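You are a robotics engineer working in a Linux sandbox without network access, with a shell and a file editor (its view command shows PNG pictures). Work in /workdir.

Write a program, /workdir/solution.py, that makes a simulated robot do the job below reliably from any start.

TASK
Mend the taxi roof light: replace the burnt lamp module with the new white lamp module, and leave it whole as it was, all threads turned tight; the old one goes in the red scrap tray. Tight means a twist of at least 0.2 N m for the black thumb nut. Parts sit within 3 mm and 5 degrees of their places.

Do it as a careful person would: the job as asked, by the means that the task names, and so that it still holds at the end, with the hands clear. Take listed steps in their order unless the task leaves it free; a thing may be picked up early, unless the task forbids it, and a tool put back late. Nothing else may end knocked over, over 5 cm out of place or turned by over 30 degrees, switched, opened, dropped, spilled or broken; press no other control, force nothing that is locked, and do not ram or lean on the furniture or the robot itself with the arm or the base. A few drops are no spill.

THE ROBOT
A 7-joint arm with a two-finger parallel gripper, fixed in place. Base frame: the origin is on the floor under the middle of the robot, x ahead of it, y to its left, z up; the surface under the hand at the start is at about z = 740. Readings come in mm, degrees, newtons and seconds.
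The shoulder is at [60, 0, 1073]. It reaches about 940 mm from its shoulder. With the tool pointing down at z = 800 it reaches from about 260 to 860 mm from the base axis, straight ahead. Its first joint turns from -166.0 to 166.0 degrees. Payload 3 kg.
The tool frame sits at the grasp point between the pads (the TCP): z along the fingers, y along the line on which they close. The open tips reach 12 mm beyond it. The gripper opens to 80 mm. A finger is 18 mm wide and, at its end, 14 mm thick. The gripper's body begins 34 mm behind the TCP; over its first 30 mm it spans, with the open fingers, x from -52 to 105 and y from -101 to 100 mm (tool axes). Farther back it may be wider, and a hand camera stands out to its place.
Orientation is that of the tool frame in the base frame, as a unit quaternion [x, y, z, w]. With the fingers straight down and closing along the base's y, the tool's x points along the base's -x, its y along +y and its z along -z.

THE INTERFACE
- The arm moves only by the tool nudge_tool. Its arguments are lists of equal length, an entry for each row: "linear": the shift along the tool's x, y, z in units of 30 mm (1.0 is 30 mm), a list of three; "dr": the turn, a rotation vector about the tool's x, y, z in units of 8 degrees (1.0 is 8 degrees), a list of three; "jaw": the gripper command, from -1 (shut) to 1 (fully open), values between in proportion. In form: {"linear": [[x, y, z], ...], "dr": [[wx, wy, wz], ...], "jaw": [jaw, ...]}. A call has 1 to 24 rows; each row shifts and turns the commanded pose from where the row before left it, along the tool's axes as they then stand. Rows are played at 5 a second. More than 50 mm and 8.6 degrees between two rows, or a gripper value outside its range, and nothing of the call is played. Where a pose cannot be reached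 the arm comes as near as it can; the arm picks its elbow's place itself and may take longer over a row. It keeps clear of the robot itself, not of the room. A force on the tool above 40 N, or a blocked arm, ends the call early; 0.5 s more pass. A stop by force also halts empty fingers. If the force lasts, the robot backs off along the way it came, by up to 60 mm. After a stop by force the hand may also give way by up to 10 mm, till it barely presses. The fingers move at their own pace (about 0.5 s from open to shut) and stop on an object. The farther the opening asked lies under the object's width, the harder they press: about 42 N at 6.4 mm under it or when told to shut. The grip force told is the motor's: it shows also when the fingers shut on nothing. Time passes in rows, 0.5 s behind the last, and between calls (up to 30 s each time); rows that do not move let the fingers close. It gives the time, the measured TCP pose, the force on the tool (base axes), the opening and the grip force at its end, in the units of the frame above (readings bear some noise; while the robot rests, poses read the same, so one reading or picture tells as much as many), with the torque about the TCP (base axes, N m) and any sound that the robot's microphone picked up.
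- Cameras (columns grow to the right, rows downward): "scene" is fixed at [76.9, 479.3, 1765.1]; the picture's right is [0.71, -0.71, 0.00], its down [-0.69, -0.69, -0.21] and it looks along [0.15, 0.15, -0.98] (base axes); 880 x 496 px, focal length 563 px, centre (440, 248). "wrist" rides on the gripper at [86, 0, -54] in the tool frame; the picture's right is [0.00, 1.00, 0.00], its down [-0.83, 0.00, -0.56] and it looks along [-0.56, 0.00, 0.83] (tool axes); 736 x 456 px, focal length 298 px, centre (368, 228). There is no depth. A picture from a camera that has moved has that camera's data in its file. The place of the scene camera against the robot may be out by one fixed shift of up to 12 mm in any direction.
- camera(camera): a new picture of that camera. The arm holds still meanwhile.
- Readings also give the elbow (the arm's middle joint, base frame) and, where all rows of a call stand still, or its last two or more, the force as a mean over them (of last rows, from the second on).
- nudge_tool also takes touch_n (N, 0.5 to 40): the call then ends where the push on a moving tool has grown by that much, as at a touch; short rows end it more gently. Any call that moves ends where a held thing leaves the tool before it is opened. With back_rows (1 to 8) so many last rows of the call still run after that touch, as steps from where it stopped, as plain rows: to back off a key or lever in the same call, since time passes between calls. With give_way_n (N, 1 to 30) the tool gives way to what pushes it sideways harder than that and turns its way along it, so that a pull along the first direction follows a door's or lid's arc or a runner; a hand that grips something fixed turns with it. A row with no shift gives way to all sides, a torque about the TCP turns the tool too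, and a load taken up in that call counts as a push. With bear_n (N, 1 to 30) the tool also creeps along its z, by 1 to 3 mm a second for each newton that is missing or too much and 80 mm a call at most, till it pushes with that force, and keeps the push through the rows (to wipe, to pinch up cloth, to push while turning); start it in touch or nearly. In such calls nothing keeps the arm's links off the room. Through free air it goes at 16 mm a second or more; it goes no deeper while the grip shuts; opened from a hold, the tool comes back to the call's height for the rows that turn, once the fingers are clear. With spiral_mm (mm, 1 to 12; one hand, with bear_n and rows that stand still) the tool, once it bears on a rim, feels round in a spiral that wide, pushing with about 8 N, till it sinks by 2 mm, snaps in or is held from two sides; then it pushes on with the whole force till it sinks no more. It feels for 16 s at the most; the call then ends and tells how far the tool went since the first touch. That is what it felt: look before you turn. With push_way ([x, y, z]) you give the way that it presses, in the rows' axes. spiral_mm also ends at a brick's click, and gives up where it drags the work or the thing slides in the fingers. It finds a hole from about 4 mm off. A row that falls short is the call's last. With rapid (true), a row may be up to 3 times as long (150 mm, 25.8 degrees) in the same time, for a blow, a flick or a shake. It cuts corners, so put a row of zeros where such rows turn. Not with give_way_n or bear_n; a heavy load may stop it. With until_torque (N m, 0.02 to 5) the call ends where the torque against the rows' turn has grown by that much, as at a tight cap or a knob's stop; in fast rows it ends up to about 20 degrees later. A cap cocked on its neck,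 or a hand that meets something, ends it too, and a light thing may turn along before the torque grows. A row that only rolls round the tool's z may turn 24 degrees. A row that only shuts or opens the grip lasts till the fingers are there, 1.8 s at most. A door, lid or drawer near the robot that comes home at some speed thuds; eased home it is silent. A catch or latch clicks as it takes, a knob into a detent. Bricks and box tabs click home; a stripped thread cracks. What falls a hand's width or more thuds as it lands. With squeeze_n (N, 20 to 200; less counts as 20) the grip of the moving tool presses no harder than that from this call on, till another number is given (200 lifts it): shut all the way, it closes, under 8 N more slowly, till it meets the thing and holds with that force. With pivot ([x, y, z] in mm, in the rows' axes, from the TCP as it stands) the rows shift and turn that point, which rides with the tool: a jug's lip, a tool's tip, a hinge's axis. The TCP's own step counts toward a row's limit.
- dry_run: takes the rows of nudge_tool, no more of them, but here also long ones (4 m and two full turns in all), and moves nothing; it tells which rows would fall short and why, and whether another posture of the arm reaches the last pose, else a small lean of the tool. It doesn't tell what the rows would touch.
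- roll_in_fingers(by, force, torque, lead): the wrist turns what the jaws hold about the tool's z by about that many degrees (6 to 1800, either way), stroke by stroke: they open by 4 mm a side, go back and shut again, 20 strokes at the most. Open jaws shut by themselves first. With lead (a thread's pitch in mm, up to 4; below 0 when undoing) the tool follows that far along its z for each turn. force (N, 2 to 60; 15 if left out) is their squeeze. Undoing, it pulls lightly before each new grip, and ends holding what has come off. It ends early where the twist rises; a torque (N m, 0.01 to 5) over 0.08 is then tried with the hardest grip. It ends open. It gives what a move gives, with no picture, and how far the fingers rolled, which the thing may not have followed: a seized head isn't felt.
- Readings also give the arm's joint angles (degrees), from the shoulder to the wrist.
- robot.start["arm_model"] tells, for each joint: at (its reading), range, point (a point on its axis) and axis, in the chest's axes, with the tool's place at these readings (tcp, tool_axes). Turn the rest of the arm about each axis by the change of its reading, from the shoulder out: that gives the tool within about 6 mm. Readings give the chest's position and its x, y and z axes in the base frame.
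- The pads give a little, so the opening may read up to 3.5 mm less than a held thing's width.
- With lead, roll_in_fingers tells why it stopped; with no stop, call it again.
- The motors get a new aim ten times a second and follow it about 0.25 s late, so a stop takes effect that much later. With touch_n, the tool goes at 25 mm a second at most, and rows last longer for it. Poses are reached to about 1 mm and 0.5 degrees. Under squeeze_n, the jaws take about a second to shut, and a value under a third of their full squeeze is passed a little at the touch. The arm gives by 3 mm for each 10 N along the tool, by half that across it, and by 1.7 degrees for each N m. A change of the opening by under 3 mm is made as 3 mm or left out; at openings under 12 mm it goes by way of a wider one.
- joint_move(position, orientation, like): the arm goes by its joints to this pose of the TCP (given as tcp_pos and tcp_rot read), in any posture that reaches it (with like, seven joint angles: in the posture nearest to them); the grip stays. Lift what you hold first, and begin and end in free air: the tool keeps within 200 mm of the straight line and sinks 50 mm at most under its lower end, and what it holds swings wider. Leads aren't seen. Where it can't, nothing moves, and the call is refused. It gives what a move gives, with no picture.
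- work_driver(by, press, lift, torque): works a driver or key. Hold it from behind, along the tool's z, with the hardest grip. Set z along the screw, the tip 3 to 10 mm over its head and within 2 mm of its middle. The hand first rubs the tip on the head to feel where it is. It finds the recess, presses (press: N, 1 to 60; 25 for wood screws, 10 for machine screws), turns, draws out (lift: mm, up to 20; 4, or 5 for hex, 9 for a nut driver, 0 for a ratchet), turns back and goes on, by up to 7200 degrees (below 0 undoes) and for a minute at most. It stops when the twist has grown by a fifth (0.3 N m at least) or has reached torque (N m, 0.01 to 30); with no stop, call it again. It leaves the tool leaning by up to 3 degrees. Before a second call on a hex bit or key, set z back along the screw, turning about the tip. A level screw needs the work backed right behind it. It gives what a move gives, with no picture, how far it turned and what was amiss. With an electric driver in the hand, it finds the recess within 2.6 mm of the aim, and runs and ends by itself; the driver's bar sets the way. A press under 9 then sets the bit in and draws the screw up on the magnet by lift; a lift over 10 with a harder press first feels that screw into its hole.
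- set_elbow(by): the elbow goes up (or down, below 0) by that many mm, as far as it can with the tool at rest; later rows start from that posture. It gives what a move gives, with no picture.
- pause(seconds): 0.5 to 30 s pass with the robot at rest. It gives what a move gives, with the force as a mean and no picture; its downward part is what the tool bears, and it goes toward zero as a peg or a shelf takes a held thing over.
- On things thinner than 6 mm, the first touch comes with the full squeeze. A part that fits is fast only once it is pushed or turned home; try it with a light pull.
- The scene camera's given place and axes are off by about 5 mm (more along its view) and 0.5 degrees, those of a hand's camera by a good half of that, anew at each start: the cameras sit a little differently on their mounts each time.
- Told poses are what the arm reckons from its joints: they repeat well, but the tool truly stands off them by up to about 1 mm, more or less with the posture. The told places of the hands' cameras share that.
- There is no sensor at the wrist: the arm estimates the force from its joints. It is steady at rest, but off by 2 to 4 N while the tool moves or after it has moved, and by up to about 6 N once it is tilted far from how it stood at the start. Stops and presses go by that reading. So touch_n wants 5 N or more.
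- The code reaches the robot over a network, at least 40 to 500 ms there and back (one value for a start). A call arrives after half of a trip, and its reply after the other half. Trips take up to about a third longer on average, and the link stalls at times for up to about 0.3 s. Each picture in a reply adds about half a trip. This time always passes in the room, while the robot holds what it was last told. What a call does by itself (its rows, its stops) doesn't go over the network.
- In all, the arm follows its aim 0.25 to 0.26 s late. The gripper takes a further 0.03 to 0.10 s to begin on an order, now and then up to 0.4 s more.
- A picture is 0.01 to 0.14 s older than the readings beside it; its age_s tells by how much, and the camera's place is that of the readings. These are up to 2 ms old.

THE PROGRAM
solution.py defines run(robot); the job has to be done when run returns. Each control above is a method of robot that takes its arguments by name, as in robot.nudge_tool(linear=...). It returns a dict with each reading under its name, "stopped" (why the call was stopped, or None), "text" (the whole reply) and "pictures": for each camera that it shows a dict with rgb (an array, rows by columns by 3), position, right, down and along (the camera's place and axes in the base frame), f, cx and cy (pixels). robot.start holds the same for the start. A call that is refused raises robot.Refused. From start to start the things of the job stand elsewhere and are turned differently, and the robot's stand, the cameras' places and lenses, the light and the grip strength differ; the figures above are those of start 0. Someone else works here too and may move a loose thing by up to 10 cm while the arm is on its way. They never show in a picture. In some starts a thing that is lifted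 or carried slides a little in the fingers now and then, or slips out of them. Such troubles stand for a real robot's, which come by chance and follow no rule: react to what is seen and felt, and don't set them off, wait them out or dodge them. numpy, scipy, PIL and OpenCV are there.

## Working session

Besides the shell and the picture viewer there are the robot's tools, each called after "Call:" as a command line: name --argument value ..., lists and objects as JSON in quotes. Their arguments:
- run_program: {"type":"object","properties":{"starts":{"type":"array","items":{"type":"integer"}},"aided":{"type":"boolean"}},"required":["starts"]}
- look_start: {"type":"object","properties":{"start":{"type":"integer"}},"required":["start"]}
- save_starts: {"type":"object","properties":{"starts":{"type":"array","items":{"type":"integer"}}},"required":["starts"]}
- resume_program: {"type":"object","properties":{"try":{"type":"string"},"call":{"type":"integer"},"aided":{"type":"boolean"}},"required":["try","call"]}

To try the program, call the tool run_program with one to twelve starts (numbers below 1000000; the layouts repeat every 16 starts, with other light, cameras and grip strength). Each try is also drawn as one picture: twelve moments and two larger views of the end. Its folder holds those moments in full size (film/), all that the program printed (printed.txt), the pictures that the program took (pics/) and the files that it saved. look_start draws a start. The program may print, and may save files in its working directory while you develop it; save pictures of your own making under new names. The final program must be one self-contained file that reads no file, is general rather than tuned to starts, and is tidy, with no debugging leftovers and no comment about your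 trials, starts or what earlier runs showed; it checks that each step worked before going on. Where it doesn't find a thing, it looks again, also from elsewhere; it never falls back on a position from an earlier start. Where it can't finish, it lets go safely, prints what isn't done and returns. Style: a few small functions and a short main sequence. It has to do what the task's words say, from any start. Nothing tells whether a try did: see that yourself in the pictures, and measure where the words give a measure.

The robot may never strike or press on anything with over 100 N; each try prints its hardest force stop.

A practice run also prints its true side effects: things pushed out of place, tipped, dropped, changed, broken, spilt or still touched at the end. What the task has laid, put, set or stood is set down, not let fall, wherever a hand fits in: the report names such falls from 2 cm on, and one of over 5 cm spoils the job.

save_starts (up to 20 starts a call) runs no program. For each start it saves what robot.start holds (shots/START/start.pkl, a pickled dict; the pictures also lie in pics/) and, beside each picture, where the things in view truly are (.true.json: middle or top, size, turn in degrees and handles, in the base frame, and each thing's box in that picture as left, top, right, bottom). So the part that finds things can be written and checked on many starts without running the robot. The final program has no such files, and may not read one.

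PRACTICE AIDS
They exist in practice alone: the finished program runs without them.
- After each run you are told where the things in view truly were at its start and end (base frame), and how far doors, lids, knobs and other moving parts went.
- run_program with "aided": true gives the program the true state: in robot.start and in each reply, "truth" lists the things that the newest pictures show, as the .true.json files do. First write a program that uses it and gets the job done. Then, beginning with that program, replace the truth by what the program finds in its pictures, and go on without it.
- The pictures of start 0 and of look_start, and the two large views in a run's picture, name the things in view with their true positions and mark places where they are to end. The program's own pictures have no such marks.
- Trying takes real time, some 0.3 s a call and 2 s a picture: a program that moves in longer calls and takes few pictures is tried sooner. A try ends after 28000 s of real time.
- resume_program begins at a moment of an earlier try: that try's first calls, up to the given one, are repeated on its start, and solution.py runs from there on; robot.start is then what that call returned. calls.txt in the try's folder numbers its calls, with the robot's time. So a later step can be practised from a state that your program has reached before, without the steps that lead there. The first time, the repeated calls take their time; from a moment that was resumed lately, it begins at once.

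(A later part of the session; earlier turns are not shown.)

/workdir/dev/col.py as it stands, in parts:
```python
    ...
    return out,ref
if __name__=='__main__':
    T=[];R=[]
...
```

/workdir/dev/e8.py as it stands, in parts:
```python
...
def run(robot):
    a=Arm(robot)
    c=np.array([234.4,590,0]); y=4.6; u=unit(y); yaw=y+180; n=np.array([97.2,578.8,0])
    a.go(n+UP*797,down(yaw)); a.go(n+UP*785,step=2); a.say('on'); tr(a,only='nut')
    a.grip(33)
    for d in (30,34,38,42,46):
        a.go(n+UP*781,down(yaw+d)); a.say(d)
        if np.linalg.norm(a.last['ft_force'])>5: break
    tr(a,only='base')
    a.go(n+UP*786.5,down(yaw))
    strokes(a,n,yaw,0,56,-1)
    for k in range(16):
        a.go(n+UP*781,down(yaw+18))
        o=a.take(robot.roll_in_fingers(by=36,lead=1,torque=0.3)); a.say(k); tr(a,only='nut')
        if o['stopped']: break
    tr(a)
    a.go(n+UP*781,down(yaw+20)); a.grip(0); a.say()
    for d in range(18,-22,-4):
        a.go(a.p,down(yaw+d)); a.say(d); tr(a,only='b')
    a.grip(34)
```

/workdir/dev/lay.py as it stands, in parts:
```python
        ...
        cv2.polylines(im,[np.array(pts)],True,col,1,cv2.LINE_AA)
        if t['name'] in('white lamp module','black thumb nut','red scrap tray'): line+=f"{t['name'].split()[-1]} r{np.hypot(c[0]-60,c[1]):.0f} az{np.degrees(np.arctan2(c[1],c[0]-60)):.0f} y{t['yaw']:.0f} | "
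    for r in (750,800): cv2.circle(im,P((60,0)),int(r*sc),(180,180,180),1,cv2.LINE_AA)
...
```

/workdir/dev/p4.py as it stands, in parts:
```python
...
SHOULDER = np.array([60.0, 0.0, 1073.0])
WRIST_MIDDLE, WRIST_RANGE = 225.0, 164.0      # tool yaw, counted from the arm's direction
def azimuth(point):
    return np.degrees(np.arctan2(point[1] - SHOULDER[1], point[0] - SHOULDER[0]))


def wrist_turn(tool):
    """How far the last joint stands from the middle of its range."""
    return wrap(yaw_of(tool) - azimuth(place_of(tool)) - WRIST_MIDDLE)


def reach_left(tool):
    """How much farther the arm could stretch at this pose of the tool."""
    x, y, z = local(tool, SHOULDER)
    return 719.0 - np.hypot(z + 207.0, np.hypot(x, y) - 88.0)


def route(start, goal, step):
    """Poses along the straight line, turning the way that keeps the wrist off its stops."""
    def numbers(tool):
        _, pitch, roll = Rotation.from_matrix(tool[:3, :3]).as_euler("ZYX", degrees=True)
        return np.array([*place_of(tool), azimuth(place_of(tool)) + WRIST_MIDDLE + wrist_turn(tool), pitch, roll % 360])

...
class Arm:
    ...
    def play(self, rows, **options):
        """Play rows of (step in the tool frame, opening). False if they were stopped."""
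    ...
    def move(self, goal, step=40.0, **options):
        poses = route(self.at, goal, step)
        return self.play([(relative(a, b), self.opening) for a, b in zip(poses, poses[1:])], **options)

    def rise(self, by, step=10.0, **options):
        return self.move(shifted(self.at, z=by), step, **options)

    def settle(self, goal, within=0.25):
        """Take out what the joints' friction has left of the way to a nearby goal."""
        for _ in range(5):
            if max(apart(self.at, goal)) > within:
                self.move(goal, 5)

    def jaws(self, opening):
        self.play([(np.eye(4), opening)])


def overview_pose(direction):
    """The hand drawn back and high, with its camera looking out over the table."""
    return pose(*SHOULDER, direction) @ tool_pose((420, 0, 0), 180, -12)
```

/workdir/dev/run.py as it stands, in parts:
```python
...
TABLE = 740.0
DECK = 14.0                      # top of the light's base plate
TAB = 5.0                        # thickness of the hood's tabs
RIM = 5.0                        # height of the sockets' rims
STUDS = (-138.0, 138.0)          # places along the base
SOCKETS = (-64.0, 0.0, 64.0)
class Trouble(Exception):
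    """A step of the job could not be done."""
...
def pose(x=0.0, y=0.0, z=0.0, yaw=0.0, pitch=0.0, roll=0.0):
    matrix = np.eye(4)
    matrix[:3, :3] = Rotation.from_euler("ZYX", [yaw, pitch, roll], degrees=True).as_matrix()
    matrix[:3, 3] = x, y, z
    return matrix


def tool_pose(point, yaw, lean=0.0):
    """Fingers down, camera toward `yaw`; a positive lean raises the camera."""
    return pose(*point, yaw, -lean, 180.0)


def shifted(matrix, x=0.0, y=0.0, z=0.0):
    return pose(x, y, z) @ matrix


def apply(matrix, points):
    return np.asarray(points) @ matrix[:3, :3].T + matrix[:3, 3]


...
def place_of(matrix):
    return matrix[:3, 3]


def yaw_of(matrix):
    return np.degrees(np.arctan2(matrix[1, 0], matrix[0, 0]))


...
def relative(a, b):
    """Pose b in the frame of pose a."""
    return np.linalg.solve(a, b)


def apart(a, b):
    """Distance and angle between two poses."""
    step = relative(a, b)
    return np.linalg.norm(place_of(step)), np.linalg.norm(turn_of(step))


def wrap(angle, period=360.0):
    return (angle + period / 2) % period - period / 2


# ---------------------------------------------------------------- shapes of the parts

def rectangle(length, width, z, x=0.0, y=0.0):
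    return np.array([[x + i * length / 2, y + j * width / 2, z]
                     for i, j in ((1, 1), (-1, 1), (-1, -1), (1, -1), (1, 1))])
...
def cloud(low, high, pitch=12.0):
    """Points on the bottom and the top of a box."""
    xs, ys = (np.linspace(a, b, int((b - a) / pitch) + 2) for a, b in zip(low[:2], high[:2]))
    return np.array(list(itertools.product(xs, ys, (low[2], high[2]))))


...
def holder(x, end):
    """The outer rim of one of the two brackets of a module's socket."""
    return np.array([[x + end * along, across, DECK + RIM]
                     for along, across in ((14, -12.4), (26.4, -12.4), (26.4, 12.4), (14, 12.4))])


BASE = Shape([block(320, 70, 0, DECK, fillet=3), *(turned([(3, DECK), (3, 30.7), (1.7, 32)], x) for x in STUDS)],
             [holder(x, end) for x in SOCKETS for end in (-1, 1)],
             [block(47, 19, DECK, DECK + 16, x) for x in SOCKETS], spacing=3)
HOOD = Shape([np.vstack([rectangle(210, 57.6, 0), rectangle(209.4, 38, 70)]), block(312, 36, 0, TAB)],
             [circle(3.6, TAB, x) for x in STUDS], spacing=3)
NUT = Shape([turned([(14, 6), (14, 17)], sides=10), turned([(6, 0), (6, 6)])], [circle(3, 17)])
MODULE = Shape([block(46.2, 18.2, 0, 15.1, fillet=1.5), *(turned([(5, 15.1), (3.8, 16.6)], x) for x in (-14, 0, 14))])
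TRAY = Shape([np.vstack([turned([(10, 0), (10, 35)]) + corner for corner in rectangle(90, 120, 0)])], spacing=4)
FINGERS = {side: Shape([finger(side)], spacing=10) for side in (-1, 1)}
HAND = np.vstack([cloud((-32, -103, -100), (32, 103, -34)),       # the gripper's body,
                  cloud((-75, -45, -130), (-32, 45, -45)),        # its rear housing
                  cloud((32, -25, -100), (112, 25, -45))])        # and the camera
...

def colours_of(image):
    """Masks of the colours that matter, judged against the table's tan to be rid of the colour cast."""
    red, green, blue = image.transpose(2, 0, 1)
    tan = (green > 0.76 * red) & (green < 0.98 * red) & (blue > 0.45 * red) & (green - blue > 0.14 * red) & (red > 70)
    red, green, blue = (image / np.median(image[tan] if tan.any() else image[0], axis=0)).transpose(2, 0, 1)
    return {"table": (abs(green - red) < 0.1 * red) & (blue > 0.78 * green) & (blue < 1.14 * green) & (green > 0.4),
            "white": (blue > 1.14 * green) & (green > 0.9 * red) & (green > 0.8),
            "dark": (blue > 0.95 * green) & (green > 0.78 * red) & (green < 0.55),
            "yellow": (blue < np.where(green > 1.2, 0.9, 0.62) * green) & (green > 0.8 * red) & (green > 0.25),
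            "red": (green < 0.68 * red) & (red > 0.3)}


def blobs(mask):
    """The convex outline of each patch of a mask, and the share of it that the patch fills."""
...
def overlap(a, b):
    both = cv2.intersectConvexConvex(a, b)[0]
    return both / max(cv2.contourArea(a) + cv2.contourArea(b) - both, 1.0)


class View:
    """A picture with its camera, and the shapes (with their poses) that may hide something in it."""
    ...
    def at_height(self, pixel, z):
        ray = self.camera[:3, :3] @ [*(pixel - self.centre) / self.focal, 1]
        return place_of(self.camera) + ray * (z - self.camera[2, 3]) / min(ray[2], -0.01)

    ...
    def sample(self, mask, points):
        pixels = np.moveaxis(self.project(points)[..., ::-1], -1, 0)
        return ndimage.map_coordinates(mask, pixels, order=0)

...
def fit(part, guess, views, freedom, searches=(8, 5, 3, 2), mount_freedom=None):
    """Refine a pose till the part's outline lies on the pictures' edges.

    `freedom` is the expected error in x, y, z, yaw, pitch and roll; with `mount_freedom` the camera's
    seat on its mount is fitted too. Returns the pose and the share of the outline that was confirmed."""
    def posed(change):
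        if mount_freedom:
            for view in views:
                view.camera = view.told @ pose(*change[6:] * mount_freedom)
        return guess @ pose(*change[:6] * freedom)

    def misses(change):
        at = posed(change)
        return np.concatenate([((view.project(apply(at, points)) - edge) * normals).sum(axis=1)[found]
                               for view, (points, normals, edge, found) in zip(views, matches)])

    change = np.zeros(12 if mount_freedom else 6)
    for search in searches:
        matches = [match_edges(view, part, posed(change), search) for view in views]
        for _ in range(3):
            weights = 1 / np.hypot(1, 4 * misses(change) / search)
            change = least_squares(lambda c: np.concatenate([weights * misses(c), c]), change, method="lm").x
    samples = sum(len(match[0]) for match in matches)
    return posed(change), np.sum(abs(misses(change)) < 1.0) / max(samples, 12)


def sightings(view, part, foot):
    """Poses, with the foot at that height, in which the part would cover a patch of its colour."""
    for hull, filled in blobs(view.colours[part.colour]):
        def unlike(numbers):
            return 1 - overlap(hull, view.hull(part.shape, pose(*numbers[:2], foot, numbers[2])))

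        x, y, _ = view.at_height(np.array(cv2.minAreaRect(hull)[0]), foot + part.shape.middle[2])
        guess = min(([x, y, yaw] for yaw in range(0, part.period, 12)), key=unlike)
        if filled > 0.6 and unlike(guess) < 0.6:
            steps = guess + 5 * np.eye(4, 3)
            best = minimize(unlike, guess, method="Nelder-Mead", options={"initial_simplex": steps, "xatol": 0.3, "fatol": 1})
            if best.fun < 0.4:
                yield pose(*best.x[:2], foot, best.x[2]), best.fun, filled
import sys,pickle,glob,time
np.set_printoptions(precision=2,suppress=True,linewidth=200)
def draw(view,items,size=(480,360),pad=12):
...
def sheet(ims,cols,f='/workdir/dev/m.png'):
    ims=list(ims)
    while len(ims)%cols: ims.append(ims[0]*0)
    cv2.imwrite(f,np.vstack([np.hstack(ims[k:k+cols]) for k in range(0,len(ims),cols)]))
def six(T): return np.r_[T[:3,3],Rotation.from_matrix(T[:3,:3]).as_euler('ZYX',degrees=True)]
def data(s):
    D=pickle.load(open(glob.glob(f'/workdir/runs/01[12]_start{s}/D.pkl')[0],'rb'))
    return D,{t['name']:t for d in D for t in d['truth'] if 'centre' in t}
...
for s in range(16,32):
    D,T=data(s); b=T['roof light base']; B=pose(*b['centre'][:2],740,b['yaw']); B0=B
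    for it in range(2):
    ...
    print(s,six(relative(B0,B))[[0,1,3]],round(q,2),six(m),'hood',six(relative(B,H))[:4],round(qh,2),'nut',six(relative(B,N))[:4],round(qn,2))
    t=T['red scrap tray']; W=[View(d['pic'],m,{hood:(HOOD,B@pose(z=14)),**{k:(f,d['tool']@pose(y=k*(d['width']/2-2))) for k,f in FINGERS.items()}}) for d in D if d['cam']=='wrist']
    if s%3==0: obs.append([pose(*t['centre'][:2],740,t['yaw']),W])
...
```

View /workdir/dev/m.png

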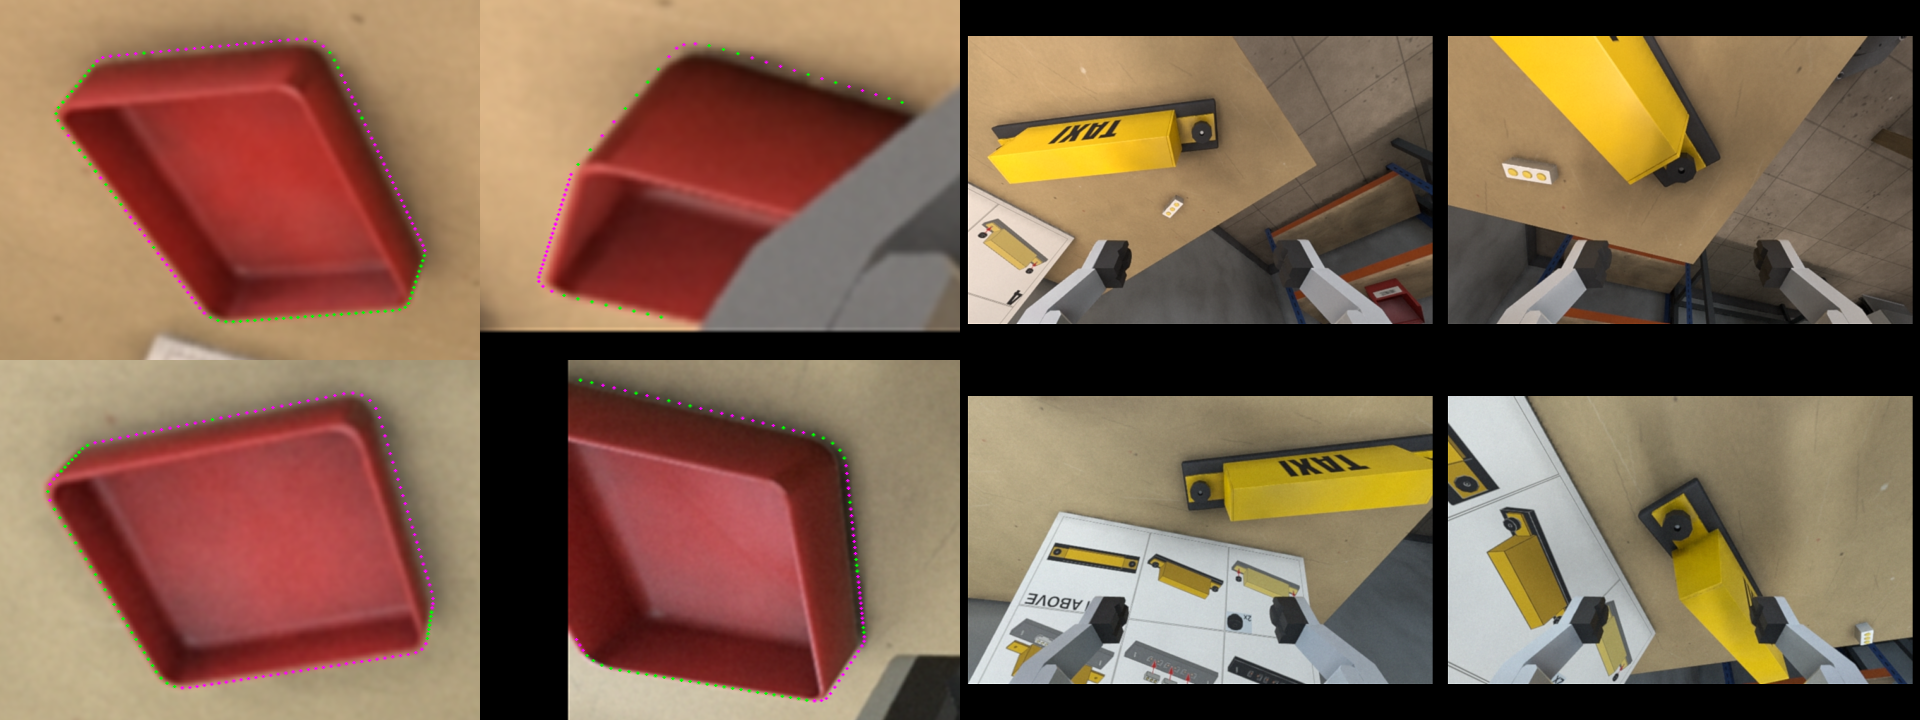

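```bash
cd /workdir; sed -i 's/for corner in rectangle(90, 120, 0)/for corner in rectangle(87, 117, 0)/' dev/p1.py
python3 - <<'E'
s=open('dev/p3.py').read()
s=s[:s.index('def sightings')]+'''def sightings(view, part, foot):
    """Poses, with the foot at that height, in which the part covers a patch of its colour; each with a score."""
    for hull, filled in blobs(view.colours[part.colour]):
        def unlike(numbers):
            return 1 - overlap(hull, view.hull(part.shape, pose(*numbers[:2], foot, numbers[2])))

        x, y, _ = view.at_height(np.array(cv2.minAreaRect(hull)[0]), foot + part.shape.middle[2])
        guess = min(([x, y, yaw] for yaw in range(0, part.period, 12)), key=unlike)
        if filled > 0.6 and unlike(guess) < 0.55 and np.hypot(x, y) < 1000:
            options = {"initial_simplex": guess + 5 * np.eye(4, 3), "xatol": 0.3, "fatol": 1}
            best = minimize(unlike, guess, method="Nelder-Mead", options=options)
            if best.fun < 0.3:
                at, share = fit(part, pose(*best.x[:2], foot, best.x[2]), [view], LYING, (4, 3, 2))
                yield share - 2 * best.fun, at
'''
s=s.replace('''def colours_of(image):''','''LYING = (10, 10, 0, 10, 0, 0)                 # freedom of a part that lies flat (see fit)


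def colours_of(image):''')
open('dev/p3.py','w').write(s)
s=open('dev/p1.py').read()
s=s.replace('''    return (angle + period / 2) % period - period / 2
''','''    return (angle + period / 2) % period - period / 2


def aligned(matrix, yaw, period):
    """The same pose of a symmetric part, named so that its yaw is nearest to the given one."""
    return matrix @ pose(yaw=period * np.round((yaw - yaw_of(matrix)) / period))
''')
open('dev/p1.py','w').write(s)
s=open('dev/p4.py').read()
s=s[:s.index('\n\ndef overview_pose')]
open('dev/p4.py','w').write(s)
E
cat > dev/p5.py <<'E'


# ---------------------------------------------------------------- the bench and what is on it

CELL = 5.0                                    # the table is mapped in square cells
CELLS = np.stack(np.meshgrid(*[np.arange(-1200, 1200, CELL)] * 2, [TABLE], indexing="ij"), axis=-1)[:, :, 0]


class Part:
    """A thing of the job. It lies by itself, or rides on a holder: the light's base or the arm."""

    def __init__(self, name, shape, colour, period=180, grip_height=0.0, width=0.0):
        self.name, self.shape, self.colour, self.period = name, shape, colour, period
        self.grip, self.width = tool_pose((0, 0, grip_height), 0), width
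        self.holder = self.offset = None

    @property
    def at(self):
        return self.holder.at @ self.offset if self.holder else self.offset

    def put(self, at, holder=None):
        self.holder, self.offset = holder, relative(holder.at, at) if holder else at


class Table:
    """Where the table is bare, and how far it is to other things that lie or stand on it."""

    def __init__(self, views, scene_views):
        bare = np.zeros(CELLS.shape[:2], bool)
        for view in views:
            mask = cv2.morphologyEx(view.colours["table"].astype(np.uint8), cv2.MORPH_CLOSE, np.ones((5, 5)))
            for part, screen in view.screens.items():
                if isinstance(part, Part) and view in scene_views:
                    hull = view.hull(*screen).astype(np.int32)
                    cv2.polylines(cv2.fillConvexPoly(mask, hull, 1), [hull], True, 1, 14)
            steep = np.linalg.norm(CELLS - place_of(view.camera), axis=-1) < 2 * (view.camera[2, 3] - TABLE)
            bare |= steep & (view.sample(cv2.erode(mask, np.ones((3, 3))), CELLS) > 0)
        patches = ndimage.label(ndimage.binary_opening(bare, iterations=2))[0]
        self.bare = patches == np.bincount(patches[patches > 0], minlength=2)[1:].argmax() + 1
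        outline = cv2.convexHull(np.argwhere(self.bare)[:, ::-1].astype(np.int32))
        other = ndimage.binary_erosion(cv2.fillConvexPoly(np.zeros(bare.shape), outline, 1), iterations=4) & ~self.bare
        white = np.all([view.sample(view.colours["white"], CELLS) for view in scene_views], axis=0)
        leaflets = ndimage.binary_opening(ndimage.binary_closing(white & other, iterations=6), np.ones((7, 7)))
        self.gaps = [CELL * ndimage.distance_transform_edt(free) for free in (self.bare, ~other, ~leaflets)]

    def gaps_at(self, points):
        cells = np.round((points - CELLS[0, 0])[:, :2] / CELL).astype(int).clip(0, len(CELLS) - 1)
        return [gaps[tuple(cells.T)] for gaps in self.gaps]

    def support(self, points):
        """How much bare table there is around all of the points."""
        return self.gaps_at(points)[0].min()

    def clearance(self, points):
        _, low, tall = self.gaps_at(points)
        heights = points[:, 2] - TABLE
        return min(np.maximum(low, heights - 35).min(), (tall + 0.2 * heights * (tall > 0)).min())


def easiest(options, strains):
    """The option whose strains add up to the least, and that sum."""
    best, least = None, np.inf
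    for option in options:
        total = 0.0
        for strain in strains(option):
            total += max(strain, 0.0)
            if total >= least:
                break
        else:
            best, least = option, total
    if best is None:
        raise Trouble("it is out of the arm's reach")
    return best, least


def hand_points(tool, opening):
    fingers = [shape.cloud + (0, side * opening / 2, 0) for side, shape in FINGERS.items()]
    return apply(tool, np.vstack([HAND, *fingers]))


class Bench:
    def __init__(self, robot):
        self.robot, self.arm = robot, Arm(robot)
        self.mounts = {"wrist": np.eye(4), "scene": np.eye(4)}
        self.table = None
        self.base = Part("light's base", BASE, "dark")
        self.hood = Part("hood", HOOD, "yellow", grip_height=51, width=46)
        self.nuts = [Part("thumb nut", NUT, "dark", period=36, grip_height=22, width=26.5) for _ in STUDS]
        self.new = Part("new module", MODULE, "white", grip_height=19, width=17.5)
        self.old = Part("burnt module", MODULE, "dark", grip_height=19, width=17.5)
        self.tray = Part("scrap tray", TRAY, "red")
        self.light = [self.base, self.hood, *self.nuts]
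        self.seats = {self.hood: pose(z=DECK), **{nut: pose(x, 0, DECK + TAB) for nut, x in zip(self.nuts, STUDS)}}
        self.home = None

    @property
    def parts(self):
        return [part for part in (*self.light, self.new, self.old, self.tray) if part.offset is not None]

    @property
    def held(self):
        return next((part for part in self.parts if part.holder is self.arm), None)

    def seat(self, part):
        return self.base.at @ self.seats[part]

    def view(self, camera="wrist"):
        screens = {part: (part.shape, part.at) for part in self.parts}
        for side, shape in FINGERS.items():
            screens[side] = shape, self.arm.at @ pose(y=side * (self.arm.width / 2 - 2))
        return View(self.robot.camera(camera=camera)["pictures"][camera], self.mounts[camera], screens)

    def clearance(self, points, apart_from=()):
        gaps = [part.shape.distance(part.at, points) for part in self.parts
                if part not in apart_from and part.holder is not self.arm]
        return min([*gaps, self.table.clearance(points) if self.table else np.inf])

    def strains(self, tool, opening, apart_from=(), spare_reach=40.0):
        """By how much a pose of the tool falls short of easy reach and of room around the hand."""
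        for margin, wanted in ((reach_left(tool), spare_reach), (WRIST_RANGE - abs(wrist_turn(tool)), 15)):
            yield wanted - margin if margin > 3 else np.inf
        yield 5 * (12 - self.clearance(hand_points(tool, opening), apart_from))

    def travel(self, goal):
        """Go to a pose in free air, at the lowest height that clears everything on the way."""
        arm, held = self.arm, self.held
        load = apply(held.offset, held.shape.cloud) if held else np.empty((0, 3))
        for z in max(arm.at[2, 3], goal[2, 3]) + np.arange(0, 200, 10):
            ends = [shifted(end, z=z - end[2, 3]) for end in (arm.at, goal)]
            swept = [np.vstack([hand_points(tool, arm.width), apply(tool, load)]) for tool in route(*ends, 15)]
            if z > TABLE + 170 or self.clearance(np.vstack(swept)) > 8:
                break
        for stop in (*ends, goal):
            if max(apart(arm.at, stop)) > 2 and not arm.move(stop, 25 if held else 40):
                raise Trouble("the arm was stopped on its way")

    def view_from(self, tool):
        """Look with the hand's camera from about there."""
        toward = azimuth(place_of(tool))
        options = [pose(yaw=toward) @ pose(-back) @ pose(yaw=-toward) @ tool for back in range(0, 300, 10)]
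        self.travel(easiest(options, lambda option: self.strains(option, self.arm.width, spare_reach=15))[0])
        return self.view()

    def overview(self, direction, distance=420.0):
        """Look with both cameras, the hand high up."""
        tool = pose(*SHOULDER, direction) @ tool_pose((np.clip(distance, 420, 760), 0, -20), 180)
        return [self.view_from(tool), self.view("scene")]

    def overview_of(self, point, turn=0.0):
        return self.overview(azimuth(point) + turn, np.linalg.norm((point - SHOULDER)[:2]))


# ---------------------------------------------------------------- finding and measuring

def spot(part, views, foot=TABLE):
    """The best sighting of a part, not far from where it last was; None if there is none."""
    seen = [sighting for view in views for sighting in sightings(view, part, foot)
            if part.offset is None or apart(part.at, sighting[1])[0] < 160]
    score, at = max(seen, key=lambda sighting: sighting[0], default=(0, None))
    if score < 0.45:
        return None
    return at if part.offset is None else aligned(at, yaw_of(part.at), part.period)


def search(bench, part, around, views=(), foot=TABLE):
    """Find a part in the given views, or else by looking around."""
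    at = spot(part, views, foot)
    for turn in (0, -15, 15, 40, -40):
        if at is None:
            at = spot(part, bench.overview_of(around, turn), foot)
    if at is None:
        raise Trouble(f"the {part.name} is nowhere to be seen")
    return at


def find_light(bench, around, views=()):
    """Find the closed light by its hood. The base's x axis is taken the way that suits the wrist."""
    hood = search(bench, bench.hood, around, views, TABLE + DECK)
    yaw = azimuth(place_of(hood)) + WRIST_MIDDLE if bench.base.offset is None else yaw_of(bench.base.at)
    bench.base.put(aligned(shifted(hood, z=-DECK), yaw, 180))


def calibrate(bench, scene_views):
    """Find how the cameras really sit, by looking at one end of the light from all round."""
    base = bench.base
    end = min((place_of(nut.at) for nut in bench.nuts), key=lambda point: np.linalg.norm(point - SHOULDER))
    views = [bench.view_from(tool_pose(end + (0, 0, height), azimuth(end) + WRIST_MIDDLE + turn))
             for turn, height in ((-45, 200), (-110, 110), (20, 110), (90, 110))]
    for camera, group, freedom, slack in (("wrist", views, LYING, (3, 3, 3, 0.5, 0.5, 0.5)),
                                          ("wrist", views, LYING, (3, 3, 3, 0.5, 0.5, 0.5)),
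                                          ("scene", scene_views, (0,) * 6, (10, 10, 3, 0.3, 0, 0))):
        for view in group:
            view.screens.update({part: (part.shape, part.at) for part in bench.parts})
        at, share = fit(base, base.at, group, freedom, (24, 16, 10, 6, 3, 2, 2), slack)
        if camera == "wrist" and share < 0.7:
            raise Trouble("the light's base could not be measured")
        base.put(at)
        bench.mounts[camera] = relative(group[0].told, group[0].camera)


def survey(bench):
    scene = bench.view("scene")
    middle = scene.at_height(scene.centre, TABLE)
    views = [view for turn in (-20, 20) for view in bench.overview(azimuth(middle) + turn)]
    find_light(bench, middle, views)
    for part in bench.light[1:]:
        part.put(bench.seat(part), bench.base)
    views.append(bench.overview_of(place_of(bench.base.at))[0])
    bench.base.put(fit(bench.base, bench.base.at, views[-1:], LYING, (20, 12, 6, 3))[0])
    for part in (bench.tray, bench.new):
        part.put(search(bench, part, place_of(bench.base.at), views))
    scene_views = views[1::2]
    for view in scene_views:
        view.screens.update({part: (part.shape, part.at) for part in bench.parts})
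    bench.table = Table(views, scene_views)
    calibrate(bench, scene_views)
    bench.table = Table(views, scene_views)
    bench.home = bench.base.at


def close_views(bench, part, yaw):
    """Look at both ends of a long part, or from right above a small one."""
    if part.shape in (BASE, HOOD):
        return [bench.view_from(part.at @ tool_pose((x, 0, 150), 0)) for x in (-160, 110)]
    return [bench.view_from(tool_pose(place_of(part.at) + (0, 0, 110 if part is bench.tray else 85), yaw))]


def measure(bench, part, yaw=0.0):
    """Take a close look at a part on the table; find it again if it has been moved."""
    for _ in range(3):
        views = close_views(bench, part, yaw)
        at, share = fit(part, part.at, views, LYING, (16, 8, 5, 3, 2))
        if share > (0.5 if part is bench.tray else 0.7):
            part.put(at)
            return views
        if part is bench.base and bench.hood.holder is part:
            find_light(bench, place_of(part.at))
        else:
            part.put(search(bench, part, place_of(part.at), views))
    raise Trouble(f"the {part.name} could not be measured")


def review(bench):
    """See whether the loose things still lie where they were."""
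    views = bench.overview_of(place_of(bench.base.at))
    for part in bench.parts:
        if part.holder is None and part is not bench.base:
            at = spot(part, views)
            if at is not None and apart(at, part.at)[0] > 8:
                part.put(at)
E
cat > dev/p6.py <<'E'


# ---------------------------------------------------------------- handling parts

def best_grip(bench, part, any_way=False):
    """The easiest grip on a part where it lies: the tool's pose and the width between the jaws.
    With `any_way` the hand may also lean, for more reach, and take a module by its ends."""
    turns = [0] if part is bench.hood else range(0, 360, part.period)
    options = [(part.at @ pose(yaw=turn) @ part.grip, part.width, 0) for turn in turns]
    if any_way and part.shape is MODULE:
        options += [(part.at @ tool_pose((0, 0, 12), turn, lean) @ pose(z=-7), 45.5 if turn % 180 else part.width, 1 + abs(lean) / 5)
                    for lean in (0, 10, -10, 18, -18, 24, -24, 32) for turn in range(0, 360, 90)]

    def strains(option):
        tool, width, oddness = option
        yield oddness + abs(wrist_turn(tool)) / 1000
        yield from bench.strains(tool, width + 16, [part], spare_reach=20)

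    return easiest(options, strains)[0]


def approach(bench, tool, opening):
    """Bring the open fingers down around something."""
    arm = bench.arm
    arm.jaws(opening)
    bench.travel(shifted(tool, z=35))
    if not arm.move(tool, 5, touch_n=14):
        raise Trouble("the fingers met something on their way down")
    arm.settle(tool)


def shut(bench, part, width):
    bench.arm.jaws(0)
    if abs(bench.arm.width - width) > 3:
        raise Trouble(f"the jaws did not get hold of the {part.name}")


def lift(bench, part, by=35.0):
    """Raise a part that the jaws have just shut on."""
    part.put(aligned(part.at, yaw_of(bench.arm.at), part.period), bench.arm)
    if not bench.arm.rise(by, 6):
        raise Trouble(f"the {part.name} could not be lifted")


def pick(bench, part, any_way=False):
    """Take a part from the table, after a fresh look at it."""
    measure(bench, part, yaw_of(best_grip(bench, part, True)[0]))
    tool, width, _ = best_grip(bench, part, any_way)
    approach(bench, tool, width + 18)
    shut(bench, part, width)
    lift(bench, part)


def check_hold(bench, part, view):
    """Measure how the part sits in the fingers now."""
    if bench.arm.width < 10:
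        raise Trouble(f"the {part.name} slipped out of the fingers")
    freedom = (0 if part is bench.hood else 3, 0.3, 3, 15 if part.shape is NUT else 0.3, 5, 0)
    at, share = fit(part, part.at, [view], freedom, (12, 8, 5, 3, 2))
    if share > 0.6:
        part.put(at, bench.arm)
    return share > 0.6


def tool_for(part, target):
    """The pose of the tool that brings a held part to the target."""
    return target @ np.linalg.inv(part.offset)


def lower(bench, part, target, entry=0.0):
    """Lower a held part to its target, lined up from `entry` above it on. Returns how far above it stopped."""
    arm, tool = bench.arm, tool_for(part, target)
    for height in (10, 6, 4, 2.5):
        if not arm.move(shifted(tool, z=entry + height), 5, touch_n=14):
            raise Trouble(f"the {part.name} met something on its way down")
    arm.move(shifted(tool, z=-2), 1.5, touch_n=12)
    return arm.at[2, 3] - tool[2, 3]


def release(bench, part, at, holder=None):
    bench.arm.jaws(bench.arm.width + 14)
    part.put(at, holder)
    bench.arm.rise(40)


def free_spot(bench, part, keep_clear=()):
    """The nearest bare place for a part that the hand can reach, away from the given points."""
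    grip = np.linalg.inv(part.offset) if part is bench.held else part.grip
    here, yaw = place_of(part.at), yaw_of(part.at)
    turns = range(-180, 180, 15 if part is bench.hood else 30)
    options = sorted((np.linalg.norm(point - here) + abs(turn), *point, yaw + turn)
                     for point in CELLS[::4, ::4][bench.table.gaps[0][::4, ::4] > 30] for turn in turns)

    def strains(option):
        yield option[0] / 100
        at = pose(*option[1:])
        points = apply(at, part.shape.cloud)
        yield 45 - reach_left(at @ part.grip)
        yield 3 * (25 - bench.table.support(points))
        yield 3 * (25 - bench.clearance(points, [part]))
        yield from (5 * (15 - part.shape.distance(at, others)) for others in keep_clear)
        yield from bench.strains(at @ grip, part.width + 18, [part])
        yield from bench.strains(aligned(at, azimuth(place_of(at)) + WRIST_MIDDLE, part.period) @ part.grip, part.width + 18, [part])

    return pose(*easiest(options, strains)[0][1:])


def work_room(bench):
    """Where the hand has to get while the hood is off."""
    tools = [bench.base.at @ pose(x, 0, DECK) @ bench.new.grip for x in SOCKETS]
    tools.append(place_in_tray(bench) @ bench.old.grip)
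    if bench.new.holder is None:
        tools.append(best_grip(bench, bench.new, True)[0])
    return [hand_points(tool, 60) for tool in tools]


def park(bench, part):
    """Set a held part down on the table, out of the way of the work."""
    keep_clear = [] if part.shape is MODULE else work_room(bench)
    if part.shape is NUT:
        keep_clear.append(apply(free_spot(bench, bench.hood, keep_clear), HOOD.cloud * (1.1, 1.5, 1)))
    target = free_spot(bench, part, keep_clear)
    bench.travel(shifted(tool_for(part, target), z=25))
    check_hold(bench, part, bench.view())
    if lower(bench, part, target) > 6:
        raise Trouble(f"the {part.name} did not come down on the table")
    release(bench, part, target)


# ---------------------------------------------------------------- the light as a whole

def working_place(bench):
    """The nearest place for the light where the hand can turn both nuts."""
    start = bench.base.at
    shifts = range(-180, 181, 15)
    options = sorted((np.linalg.norm([x, y, 4 * turn]), x, y, turn) for x in shifts for y in shifts for turn in range(-24, 25, 8))

    def strains(option):
        effort, x, y, turn = option
        yield effort / 30 + 10 * (effort > 0)
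        tools = [start @ pose(x, y, 0, turn) @ bench.seats[nut] @ pose(yaw=roll) @ nut.grip
                 for nut in bench.nuts for roll in (-STROKE, STROKE)]
        yield from (30 - reach_left(tool) for tool in tools)
        for share, margin in ((1, 30), (0.66, 10), (0.33, 10)) if effort else ():
            points = apply(start @ pose(share * x, share * y, 0, share * turn), BASE.cloud)
            yield 20 * (10 - bench.table.support(points))
            yield 200 * (1 - bench.clearance(points, bench.light) / margin)
        for tool in tools:
            yield from bench.strains(tool, 36, bench.light, spare_reach=35)

    _, x, y, turn = easiest(options, strains)[0]
    return start @ pose(x, y, 0, turn)


def slide_light(bench, goal):
    """Take the closed light by its hood and slide it over the table, bearing part of its weight."""
    arm, hood = bench.arm, bench.hood
    approach(bench, hood.at @ hood.grip, 70)
    shut(bench, hood, hood.width)
    arm.rise(6, 2)
    grip = relative(bench.base.at, arm.at)
    arm.move(goal @ grip, 6)
    reached = arm.at @ np.linalg.inv(grip)
    bench.base.put(pose(*place_of(reached)[:2], TABLE, yaw_of(reached)))
    arm.rise(-6, 2)
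    arm.jaws(70)
    arm.rise(40)


def move_light(bench, goal):
    for _ in range(3):
        measure(bench, bench.base)
        distance, angle = apart(bench.base.at, goal)
        if distance < 3 and angle < 2:
            return
        slide_light(bench, goal)
    raise Trouble("the light did not slide to its place")


def bring_light_near(bench):
    move_light(bench, working_place(bench))


def return_light(bench):
    move_light(bench, bench.home)


# ---------------------------------------------------------------- the thumb nuts

STROKE = 21.0                    # the hand can roll this far either way beside the hood
THREAD = 6.0                     # the length of thread that holds, at 1 mm a turn
STROKES_A_TURN = 10              # each stroke takes the ten-sided nut on by one side


def over_nut(bench, nut, raised=0.0, roll=0.0):
    return bench.seat(nut) @ pose(z=raised, yaw=roll) @ nut.grip


def spin(bench, nut, way, strokes):
    """Turn a free-running nut stroke by stroke: up for way = 1, down for way = -1."""
    arm, rest = bench.arm, np.eye(4)
    forth, back = pose(yaw=-way * STROKE), pose(yaw=way * STROKE)
    stroke = [(rest, 23), (forth, 23), (forth, 23), (rest, 33), (back, 33), (back, 33)]
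    for _ in range(strokes // 4):
        raised = relative(bench.seat(nut), nut.at)[2, 3]
        if not (arm.move(over_nut(bench, nut, raised, -way * STROKE)) and arm.play(stroke * 4)):
            raise Trouble("the hand was stopped while turning a nut")
        nut.put(shifted(bench.seat(nut), z=np.clip(raised + way * 4 / STROKES_A_TURN, 0, THREAD)), bench.base)


def reach_for_nut(bench, nut):
    measure(bench, bench.base)
    approach(bench, nut.at @ nut.grip, 36)


def comes_off(bench, nut):
    """Pull lightly at the nut. If the thread still holds it, let go again."""
    arm = bench.arm
    tool = over_nut(bench, nut, THREAD, STROKE - 3)
    arm.move(tool)
    shut(bench, nut, nut.width)
    height, force = arm.at[2, 3], arm.reading["ft_force"][2]
    arm.rise(5, 2)
    if arm.at[2, 3] - height > 3.5 and force - arm.reading["ft_force"][2] < 5:
        nut.put(arm.at @ np.linalg.inv(nut.grip))
        return True
    arm.rise(-5, 2)
    arm.jaws(33)
    return False


def remove_nut(bench, nut):
    if nut.holder is bench.base:
        review(bench)
        reach_for_nut(bench, nut)
        spin(bench, nut, 1, round((THREAD - relative(bench.seat(nut), nut.at)[2, 3]) * STROKES_A_TURN))
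        for _ in range(10):
            spin(bench, nut, 1, 4)
            if comes_off(bench, nut):
                break
        else:
            raise Trouble("a nut does not come off its stud")
        lift(bench, nut, 20)
        park(bench, nut)


def tighten(bench, nut):
    """Turn on with a feel for the twist, till it has risen to a firm one twice running."""
    arm, firm = bench.arm, 0
    for _ in range(40):
        arm.move(over_nut(bench, nut, 0, 18))
        arm.reading = bench.robot.roll_in_fingers(by=36, force=25, torque=0.35, lead=1)
        arm.opening = arm.width
        firm = firm + 1 if "torque asked" in str(arm.reading["stopped"]) else 0
        if firm == 2:
            return
    raise Trouble("a nut does not get tight")


def refit_nut(bench, nut):
    if nut.holder is not bench.base:
        pick(bench, nut)
        measure(bench, bench.base)
        target = shifted(bench.seat(nut), z=THREAD)
        bench.travel(shifted(tool_for(nut, target), z=25))
        if not check_hold(bench, nut, bench.view()):
            raise Trouble("the nut sits badly in the fingers")
        nut.put(nut.at @ pose(yaw=yaw_of(bench.arm.at) - yaw_of(nut.at)), bench.arm)
        if lower(bench, nut, target, entry=7) > 3:
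            raise Trouble("the nut did not go onto its stud")
        release(bench, nut, target, bench.base)
    reach_for_nut(bench, nut)
    spin(bench, nut, -1, round(relative(bench.seat(nut), nut.at)[2, 3] * STROKES_A_TURN) - 4)
    tighten(bench, nut)
    nut.put(bench.seat(nut), bench.base)
    bench.arm.rise(40)


# ---------------------------------------------------------------- the hood and the modules

def remove_hood(bench):
    hood = bench.hood
    if hood.holder is bench.base:
        review(bench)
        measure(bench, bench.base)
        approach(bench, hood.at @ hood.grip, 64)
        shut(bench, hood, hood.width)
        lift(bench, hood)
        park(bench, hood)


def refit_hood(bench):
    hood = bench.hood
    measure(bench, bench.base)
    pick(bench, hood)
    target = bench.seat(hood)
    bench.travel(shifted(tool_for(hood, target), z=35))
    if not check_hold(bench, hood, bench.view()):
        raise Trouble("the hood sits badly in the fingers")
    if lower(bench, hood, target, entry=18) > 3:
        raise Trouble("the hood did not go over the studs")
    release(bench, hood, target, bench.base)


def find_burnt(bench):
    """The burnt module is the dark one of the three."""
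    views = measure(bench, bench.base)
    brightness = []
    for x in SOCKETS:
        top = apply(bench.base.at, cloud((x - 20, -6, DECK + 15), (x + 20, 6, DECK + 15), 3))
        brightness.append(np.median(views[-1].sample(views[-1].image[..., 1], top)))
    darkest, second, _ = np.argsort(brightness)
    if brightness[darkest] > 0.7 * brightness[second]:
        raise Trouble("no module looks burnt")
    bench.seats[bench.old] = bench.seats[bench.new] = pose(SOCKETS[darkest], 0, DECK)
    bench.old.put(bench.seat(bench.old), bench.base)


def place_in_tray(bench):
    options = [(np.hypot(x, y), bench.tray.at @ pose(x, y, 4, turn))
               for x in (0, -15, 15) for y in (0, -25, 25) for turn in range(0, 360, 90)]

    def strains(option):
        tool = option[1] @ bench.old.grip
        yield option[0] / 5 + abs(wrist_turn(tool)) / 1000
        yield from bench.strains(tool, 32, [bench.tray], spare_reach=20)

    return easiest(options, strains)[0][1]


def scrap_burnt(bench):
    old, tray = bench.old, bench.tray
    measure(bench, tray, yaw_of(place_in_tray(bench)))
    if old.holder is bench.base:
        measure(bench, bench.base)
        approach(bench, old.at @ old.grip, 32)
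        shut(bench, old, old.width)
        lift(bench, old)
    else:
        pick(bench, old, any_way=True)
    measure(bench, tray, yaw_of(place_in_tray(bench)))
    target = place_in_tray(bench)
    bench.travel(shifted(tool_for(old, target), z=45))
    check_hold(bench, old, bench.view())
    if lower(bench, old, target) > 6:
        raise Trouble("the burnt module did not come down in the tray")
    release(bench, old, target, tray)


def press_home(bench, part):
    """Push till the module clicks in, and try it with a light pull."""
    arm = bench.arm
    arm.rise(-13, 1, touch_n=26)
    if not arm.sounds:
        raise Trouble(f"the {part.name} did not click in")


def fit_new(bench):
    new, arm = bench.new, bench.arm
    measure(bench, new, yaw_of(best_grip(bench, new, True)[0]))
    if best_grip(bench, new, True)[2]:
        pick(bench, new, any_way=True)
        park(bench, new)
    measure(bench, bench.base)
    pick(bench, new)
    view = bench.view_from(shifted(tool_for(new, bench.seat(new)), z=55))
    at, share = fit(bench.base, bench.base.at, [view], (3, 3, 1, 1, 0, 0))
    if share < 0.7 or not check_hold(bench, new, view):
        raise Trouble("the module or its socket is not where it should be")
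    bench.base.put(at)
    arm.sounds = ""
    if lower(bench, new, bench.seat(new), entry=RIM) > 2.8:
        raise Trouble("the module did not go into its socket")
    press_home(bench, new)
    release(bench, new, bench.seat(new), bench.base)
    bench.base.put(shifted(at, z=TABLE - at[2, 3]))


# ---------------------------------------------------------------- the job

def let_go(bench):
    """Set down what the hand holds, and draw it back."""
    arm, held = bench.arm, bench.held
    if held and arm.width > 10:
        arm.rise(40, 6)
        park(bench, held)
        return
    if held:
        held.put(pose(*place_of(held.at)[:2], TABLE, yaw_of(held.at)))
    arm.jaws(min(arm.width + 14, 80))
    arm.rise(40)


def attempt(bench, step, *parts):
    """Do a step, beginning it again if something goes wrong. True if it got done."""
    for tried in range(4):
        try:
            if tried:
                let_go(bench)
            step(bench, *parts)
            return True
        except (Trouble, bench.robot.Refused) as trouble:
            print(f"{step.__name__}: {trouble}")
    return False


def withdraw(bench):
    bench.overview(azimuth(place_of(bench.base.at)))


def run(robot):
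    bench = Bench(robot)
    steps = [(survey,), (bring_light_near,), *((remove_nut, nut) for nut in bench.nuts), (remove_hood,),
             (find_burnt,), (scrap_burnt,), (fit_new,),
             (refit_hood,), *((refit_nut, nut) for nut in bench.nuts), (return_light,), (withdraw,)]
    for done, step in enumerate(steps):
        if not attempt(bench, *step):
            attempt(bench, let_go)
            print("Not done:", ", ".join(left[0].__name__.replace("_", " ") for left in steps[done:]))
            return
    print("The light is mended.")
E
cat > dev/t3.py <<'E'
class Fake:
    def __init__(s,n):
        s.start=pickle.load(open(f'/workdir/shots/{n}/start.pkl','rb'))
def setup(s):
    D,T=data(s); b=Bench(Fake(s))
    V=[View(d['pic'],np.eye(4),{}) for d in D if d['tag']=='o']
    t=T['roof light base']; B=pose(*t['centre'][:2],740,t['yaw']); b.base.put(aligned(B,azimuth(B[:3,3])+225,180))
    for p in b.light[1:]: p.put(b.seat(p),b.base)
    for p,n in((b.tray,'red scrap tray'),(b.new,'white lamp module')): p.put(pose(*T[n]['centre'][:2],740,T[n]['yaw']))
    S=V[1:4:2]
    for v in S: v.screens.update({p:(p.shape,p.at) for p in b.parts})
    at,q=fit(b.base,b.base.at,S,(0,)*6,(24,16,10,6,3,2,2),(10,10,3,.3,0,0))
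    b.table=Table(V[:5],S); return b,q,six(relative(S[0].told,S[0].camera))[:3]
def show(b,extra,s):
    g=b.table.gaps; im=np.zeros(g[0].shape+(3,),np.uint8)+60; im[g[0]>0]=(200,220,230); im[g[1]==0]=(120,120,200); im[g[2]==0]=(200,80,80)
    k=2; im=cv2.resize(im,None,fx=k,fy=k,interpolation=cv2.INTER_NEAREST)
    def poly(pts,c):
        h=cv2.convexHull((((pts-CELLS[0,0])[:,1::-1]/CELL)*k).astype(np.int32)); cv2.polylines(im,[h],True,c,1,cv2.LINE_AA)
    for p in b.parts: poly(apply(p.at,p.shape.cloud),(0,140,200) if p is b.hood else (0,0,255) if p is b.tray else (255,0,0) if p is b.new else (0,0,0))
    for pts,c in extra: poly(pts,c)
    c=((np.array([400,500] if s!=31 else [650,100])+1200)/CELL*k).astype(int)
    im=im[c[0]-220:c[0]+220,c[1]-220:c[1]+220][::-1,::-1].copy(); cv2.putText(im,str(s),(5,20),0,0.7,(0,255,0),2); return im
if __name__=='__main__':
  _e=easiest
  def easiest(o,f):
    r=_e(o,f); LOG.append(round(float(r[1]),1)); return r
  ims=[]
  for s in range(16,32):
    LOG=[];t0=time.time(); b,q,m=setup(s); ex=[(apply(b.base.at,BASE.cloud),(150,150,150))]; out=[]
    w=working_place(b); d=six(relative(b.base.at,w))[[0,1,3]]; b.base.put(w); out.append(LOG[-1])
    for n in b.nuts:
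        keep=work_room(b); keep.append(apply(free_spot(b,b.hood,keep),HOOD.cloud*(1.1,1.5,1))); n.put(free_spot(b,n,keep)); out.append(LOG[-1])
    keep=work_room(b); b.hood.put(free_spot(b,b.hood,keep)); out.append(LOG[-1])
    g=best_grip(b,b.new,True); out.append(LOG[-1]); ex+=[(k,(0,180,0)) for k in keep[3:]]
    print(s,round(q,2),m,'slide',d,out,'grip',g[1:],round(reach_left(g[0])),round(wrist_turn(g[0])),round(time.time()-t0,1)); ims.append(show(b,ex,s))
  sheet(ims,4)
E
cat dev/p1.py dev/p3.py dev/p4.py dev/p5.py dev/p6.py dev/vt.py dev/t3.py > dev/run.py; time python3 dev/run.py
```

```text
16 0.99 [-6.89  6.15 -2.88] slide [90. 15. 16.] [13.7, 1.5, 0.8, 29.2, 4.6] grip (45.5, 4.6) 31 -42 14.5
17 0.97 [ 4.24 -1.47 -0.77] slide [0. 0. 0.] [0.0, 1.5, 2.3, 4.1, 0.0] grip (17.5, 0) 104 39 5.7
18 0.83 [-0.37  0.19 -4.73] slide [0. 0. 0.] [0.0, 1.2, 0.9, 2.4, 4.7] grip (17.5, 4.6) 21 -79 5.7
19 0.99 [-0.01 -2.11  7.8 ] slide [ 90. -15.   8.] [13.2, 1.5, 0.7, 21.9, 3.0] grip (17.5, 3.0) 20 -20 15.1
20 1.0 [-3.51  3.84 -4.07] slide [ 15. -30.   0.] [11.1, 1.0, 0.9, 2.5, 1.1] grip (45.5, 1.0) 175 -86 6.8
21 1.0 [ 0.47 -3.14 -9.17] slide [ -0. -15.   0.] [10.5, 1.4, 0.8, 2.0, 0.0] grip (17.5, 0) 201 12 4.6
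22 0.54 [ 6.5   5.03 -6.54] slide [-15.   0.   0.] [10.5, 1.0, 0.9, 1.6, 0.0] grip (17.5, 0) 36 -23 3.4
23 1.0 [-0.01  2.67 -7.06] slide [ 15. -30.  -0.] [11.1, 0.9, 1.8, 2.5, 0.1] grip (17.5, 0) 142 57 6.9
24 0.99 [ 0.16  6.75 -5.47] slide [ 45. -15.  -0.] [11.6, 1.4, 1.2, 3.5, 0.1] grip (17.5, 0) 150 -78 11.2
25 0.99 [-0.9  -2.49  1.47] slide [ 45. -30.   0.] [11.8, 1.5, 1.6, 2.4, 5.8] grip (17.5, 5.8) 23 -16 6.6
26 0.98 [-8.41 12.01 -7.06] slide [ 30. -30.   8.] [11.8, 0.9, 0.8, 2.5, 0.1] grip (17.5, 0) 138 -69 7.1
27 0.98 [ 7.31  6.95 -0.76] slide [0. 0. 0.] [0.0, 1.9, 1.8, 3.6, 0.0] grip (17.5, 0) 208 45 10.1
28 1.0 [-0.78 -2.94 -1.12] slide [ 0.  0. -0.] [0.0, 1.0, 1.1, 3.4, 7.5] grip (45.5, 7.4) 30 103 8.6
29 1.0 [ 5.76 -7.11 -8.85] slide [  0. -15.   0.] [10.5, 1.0, 1.6, 2.5, 10.8] grip (17.5, 7.4) 30 152 6.5
30 0.61 [ 1.46 16.77 -3.89] slide [-30. -45.  -8.] [12.1, 1.0, 2.1, 2.3, 13.0] grip (17.5, 7.4) 15 119 6.7
31 1.0 [-1.36 -0.25 -1.6 ] slide [-0.  0.  0.] [0.0, 0.9, 0.8, 7.8, 1.1] grip (45.5, 1.0) 61 -78 10.7
real	2m10.968s
user	2m10.332s
sys	0m0.474s
```

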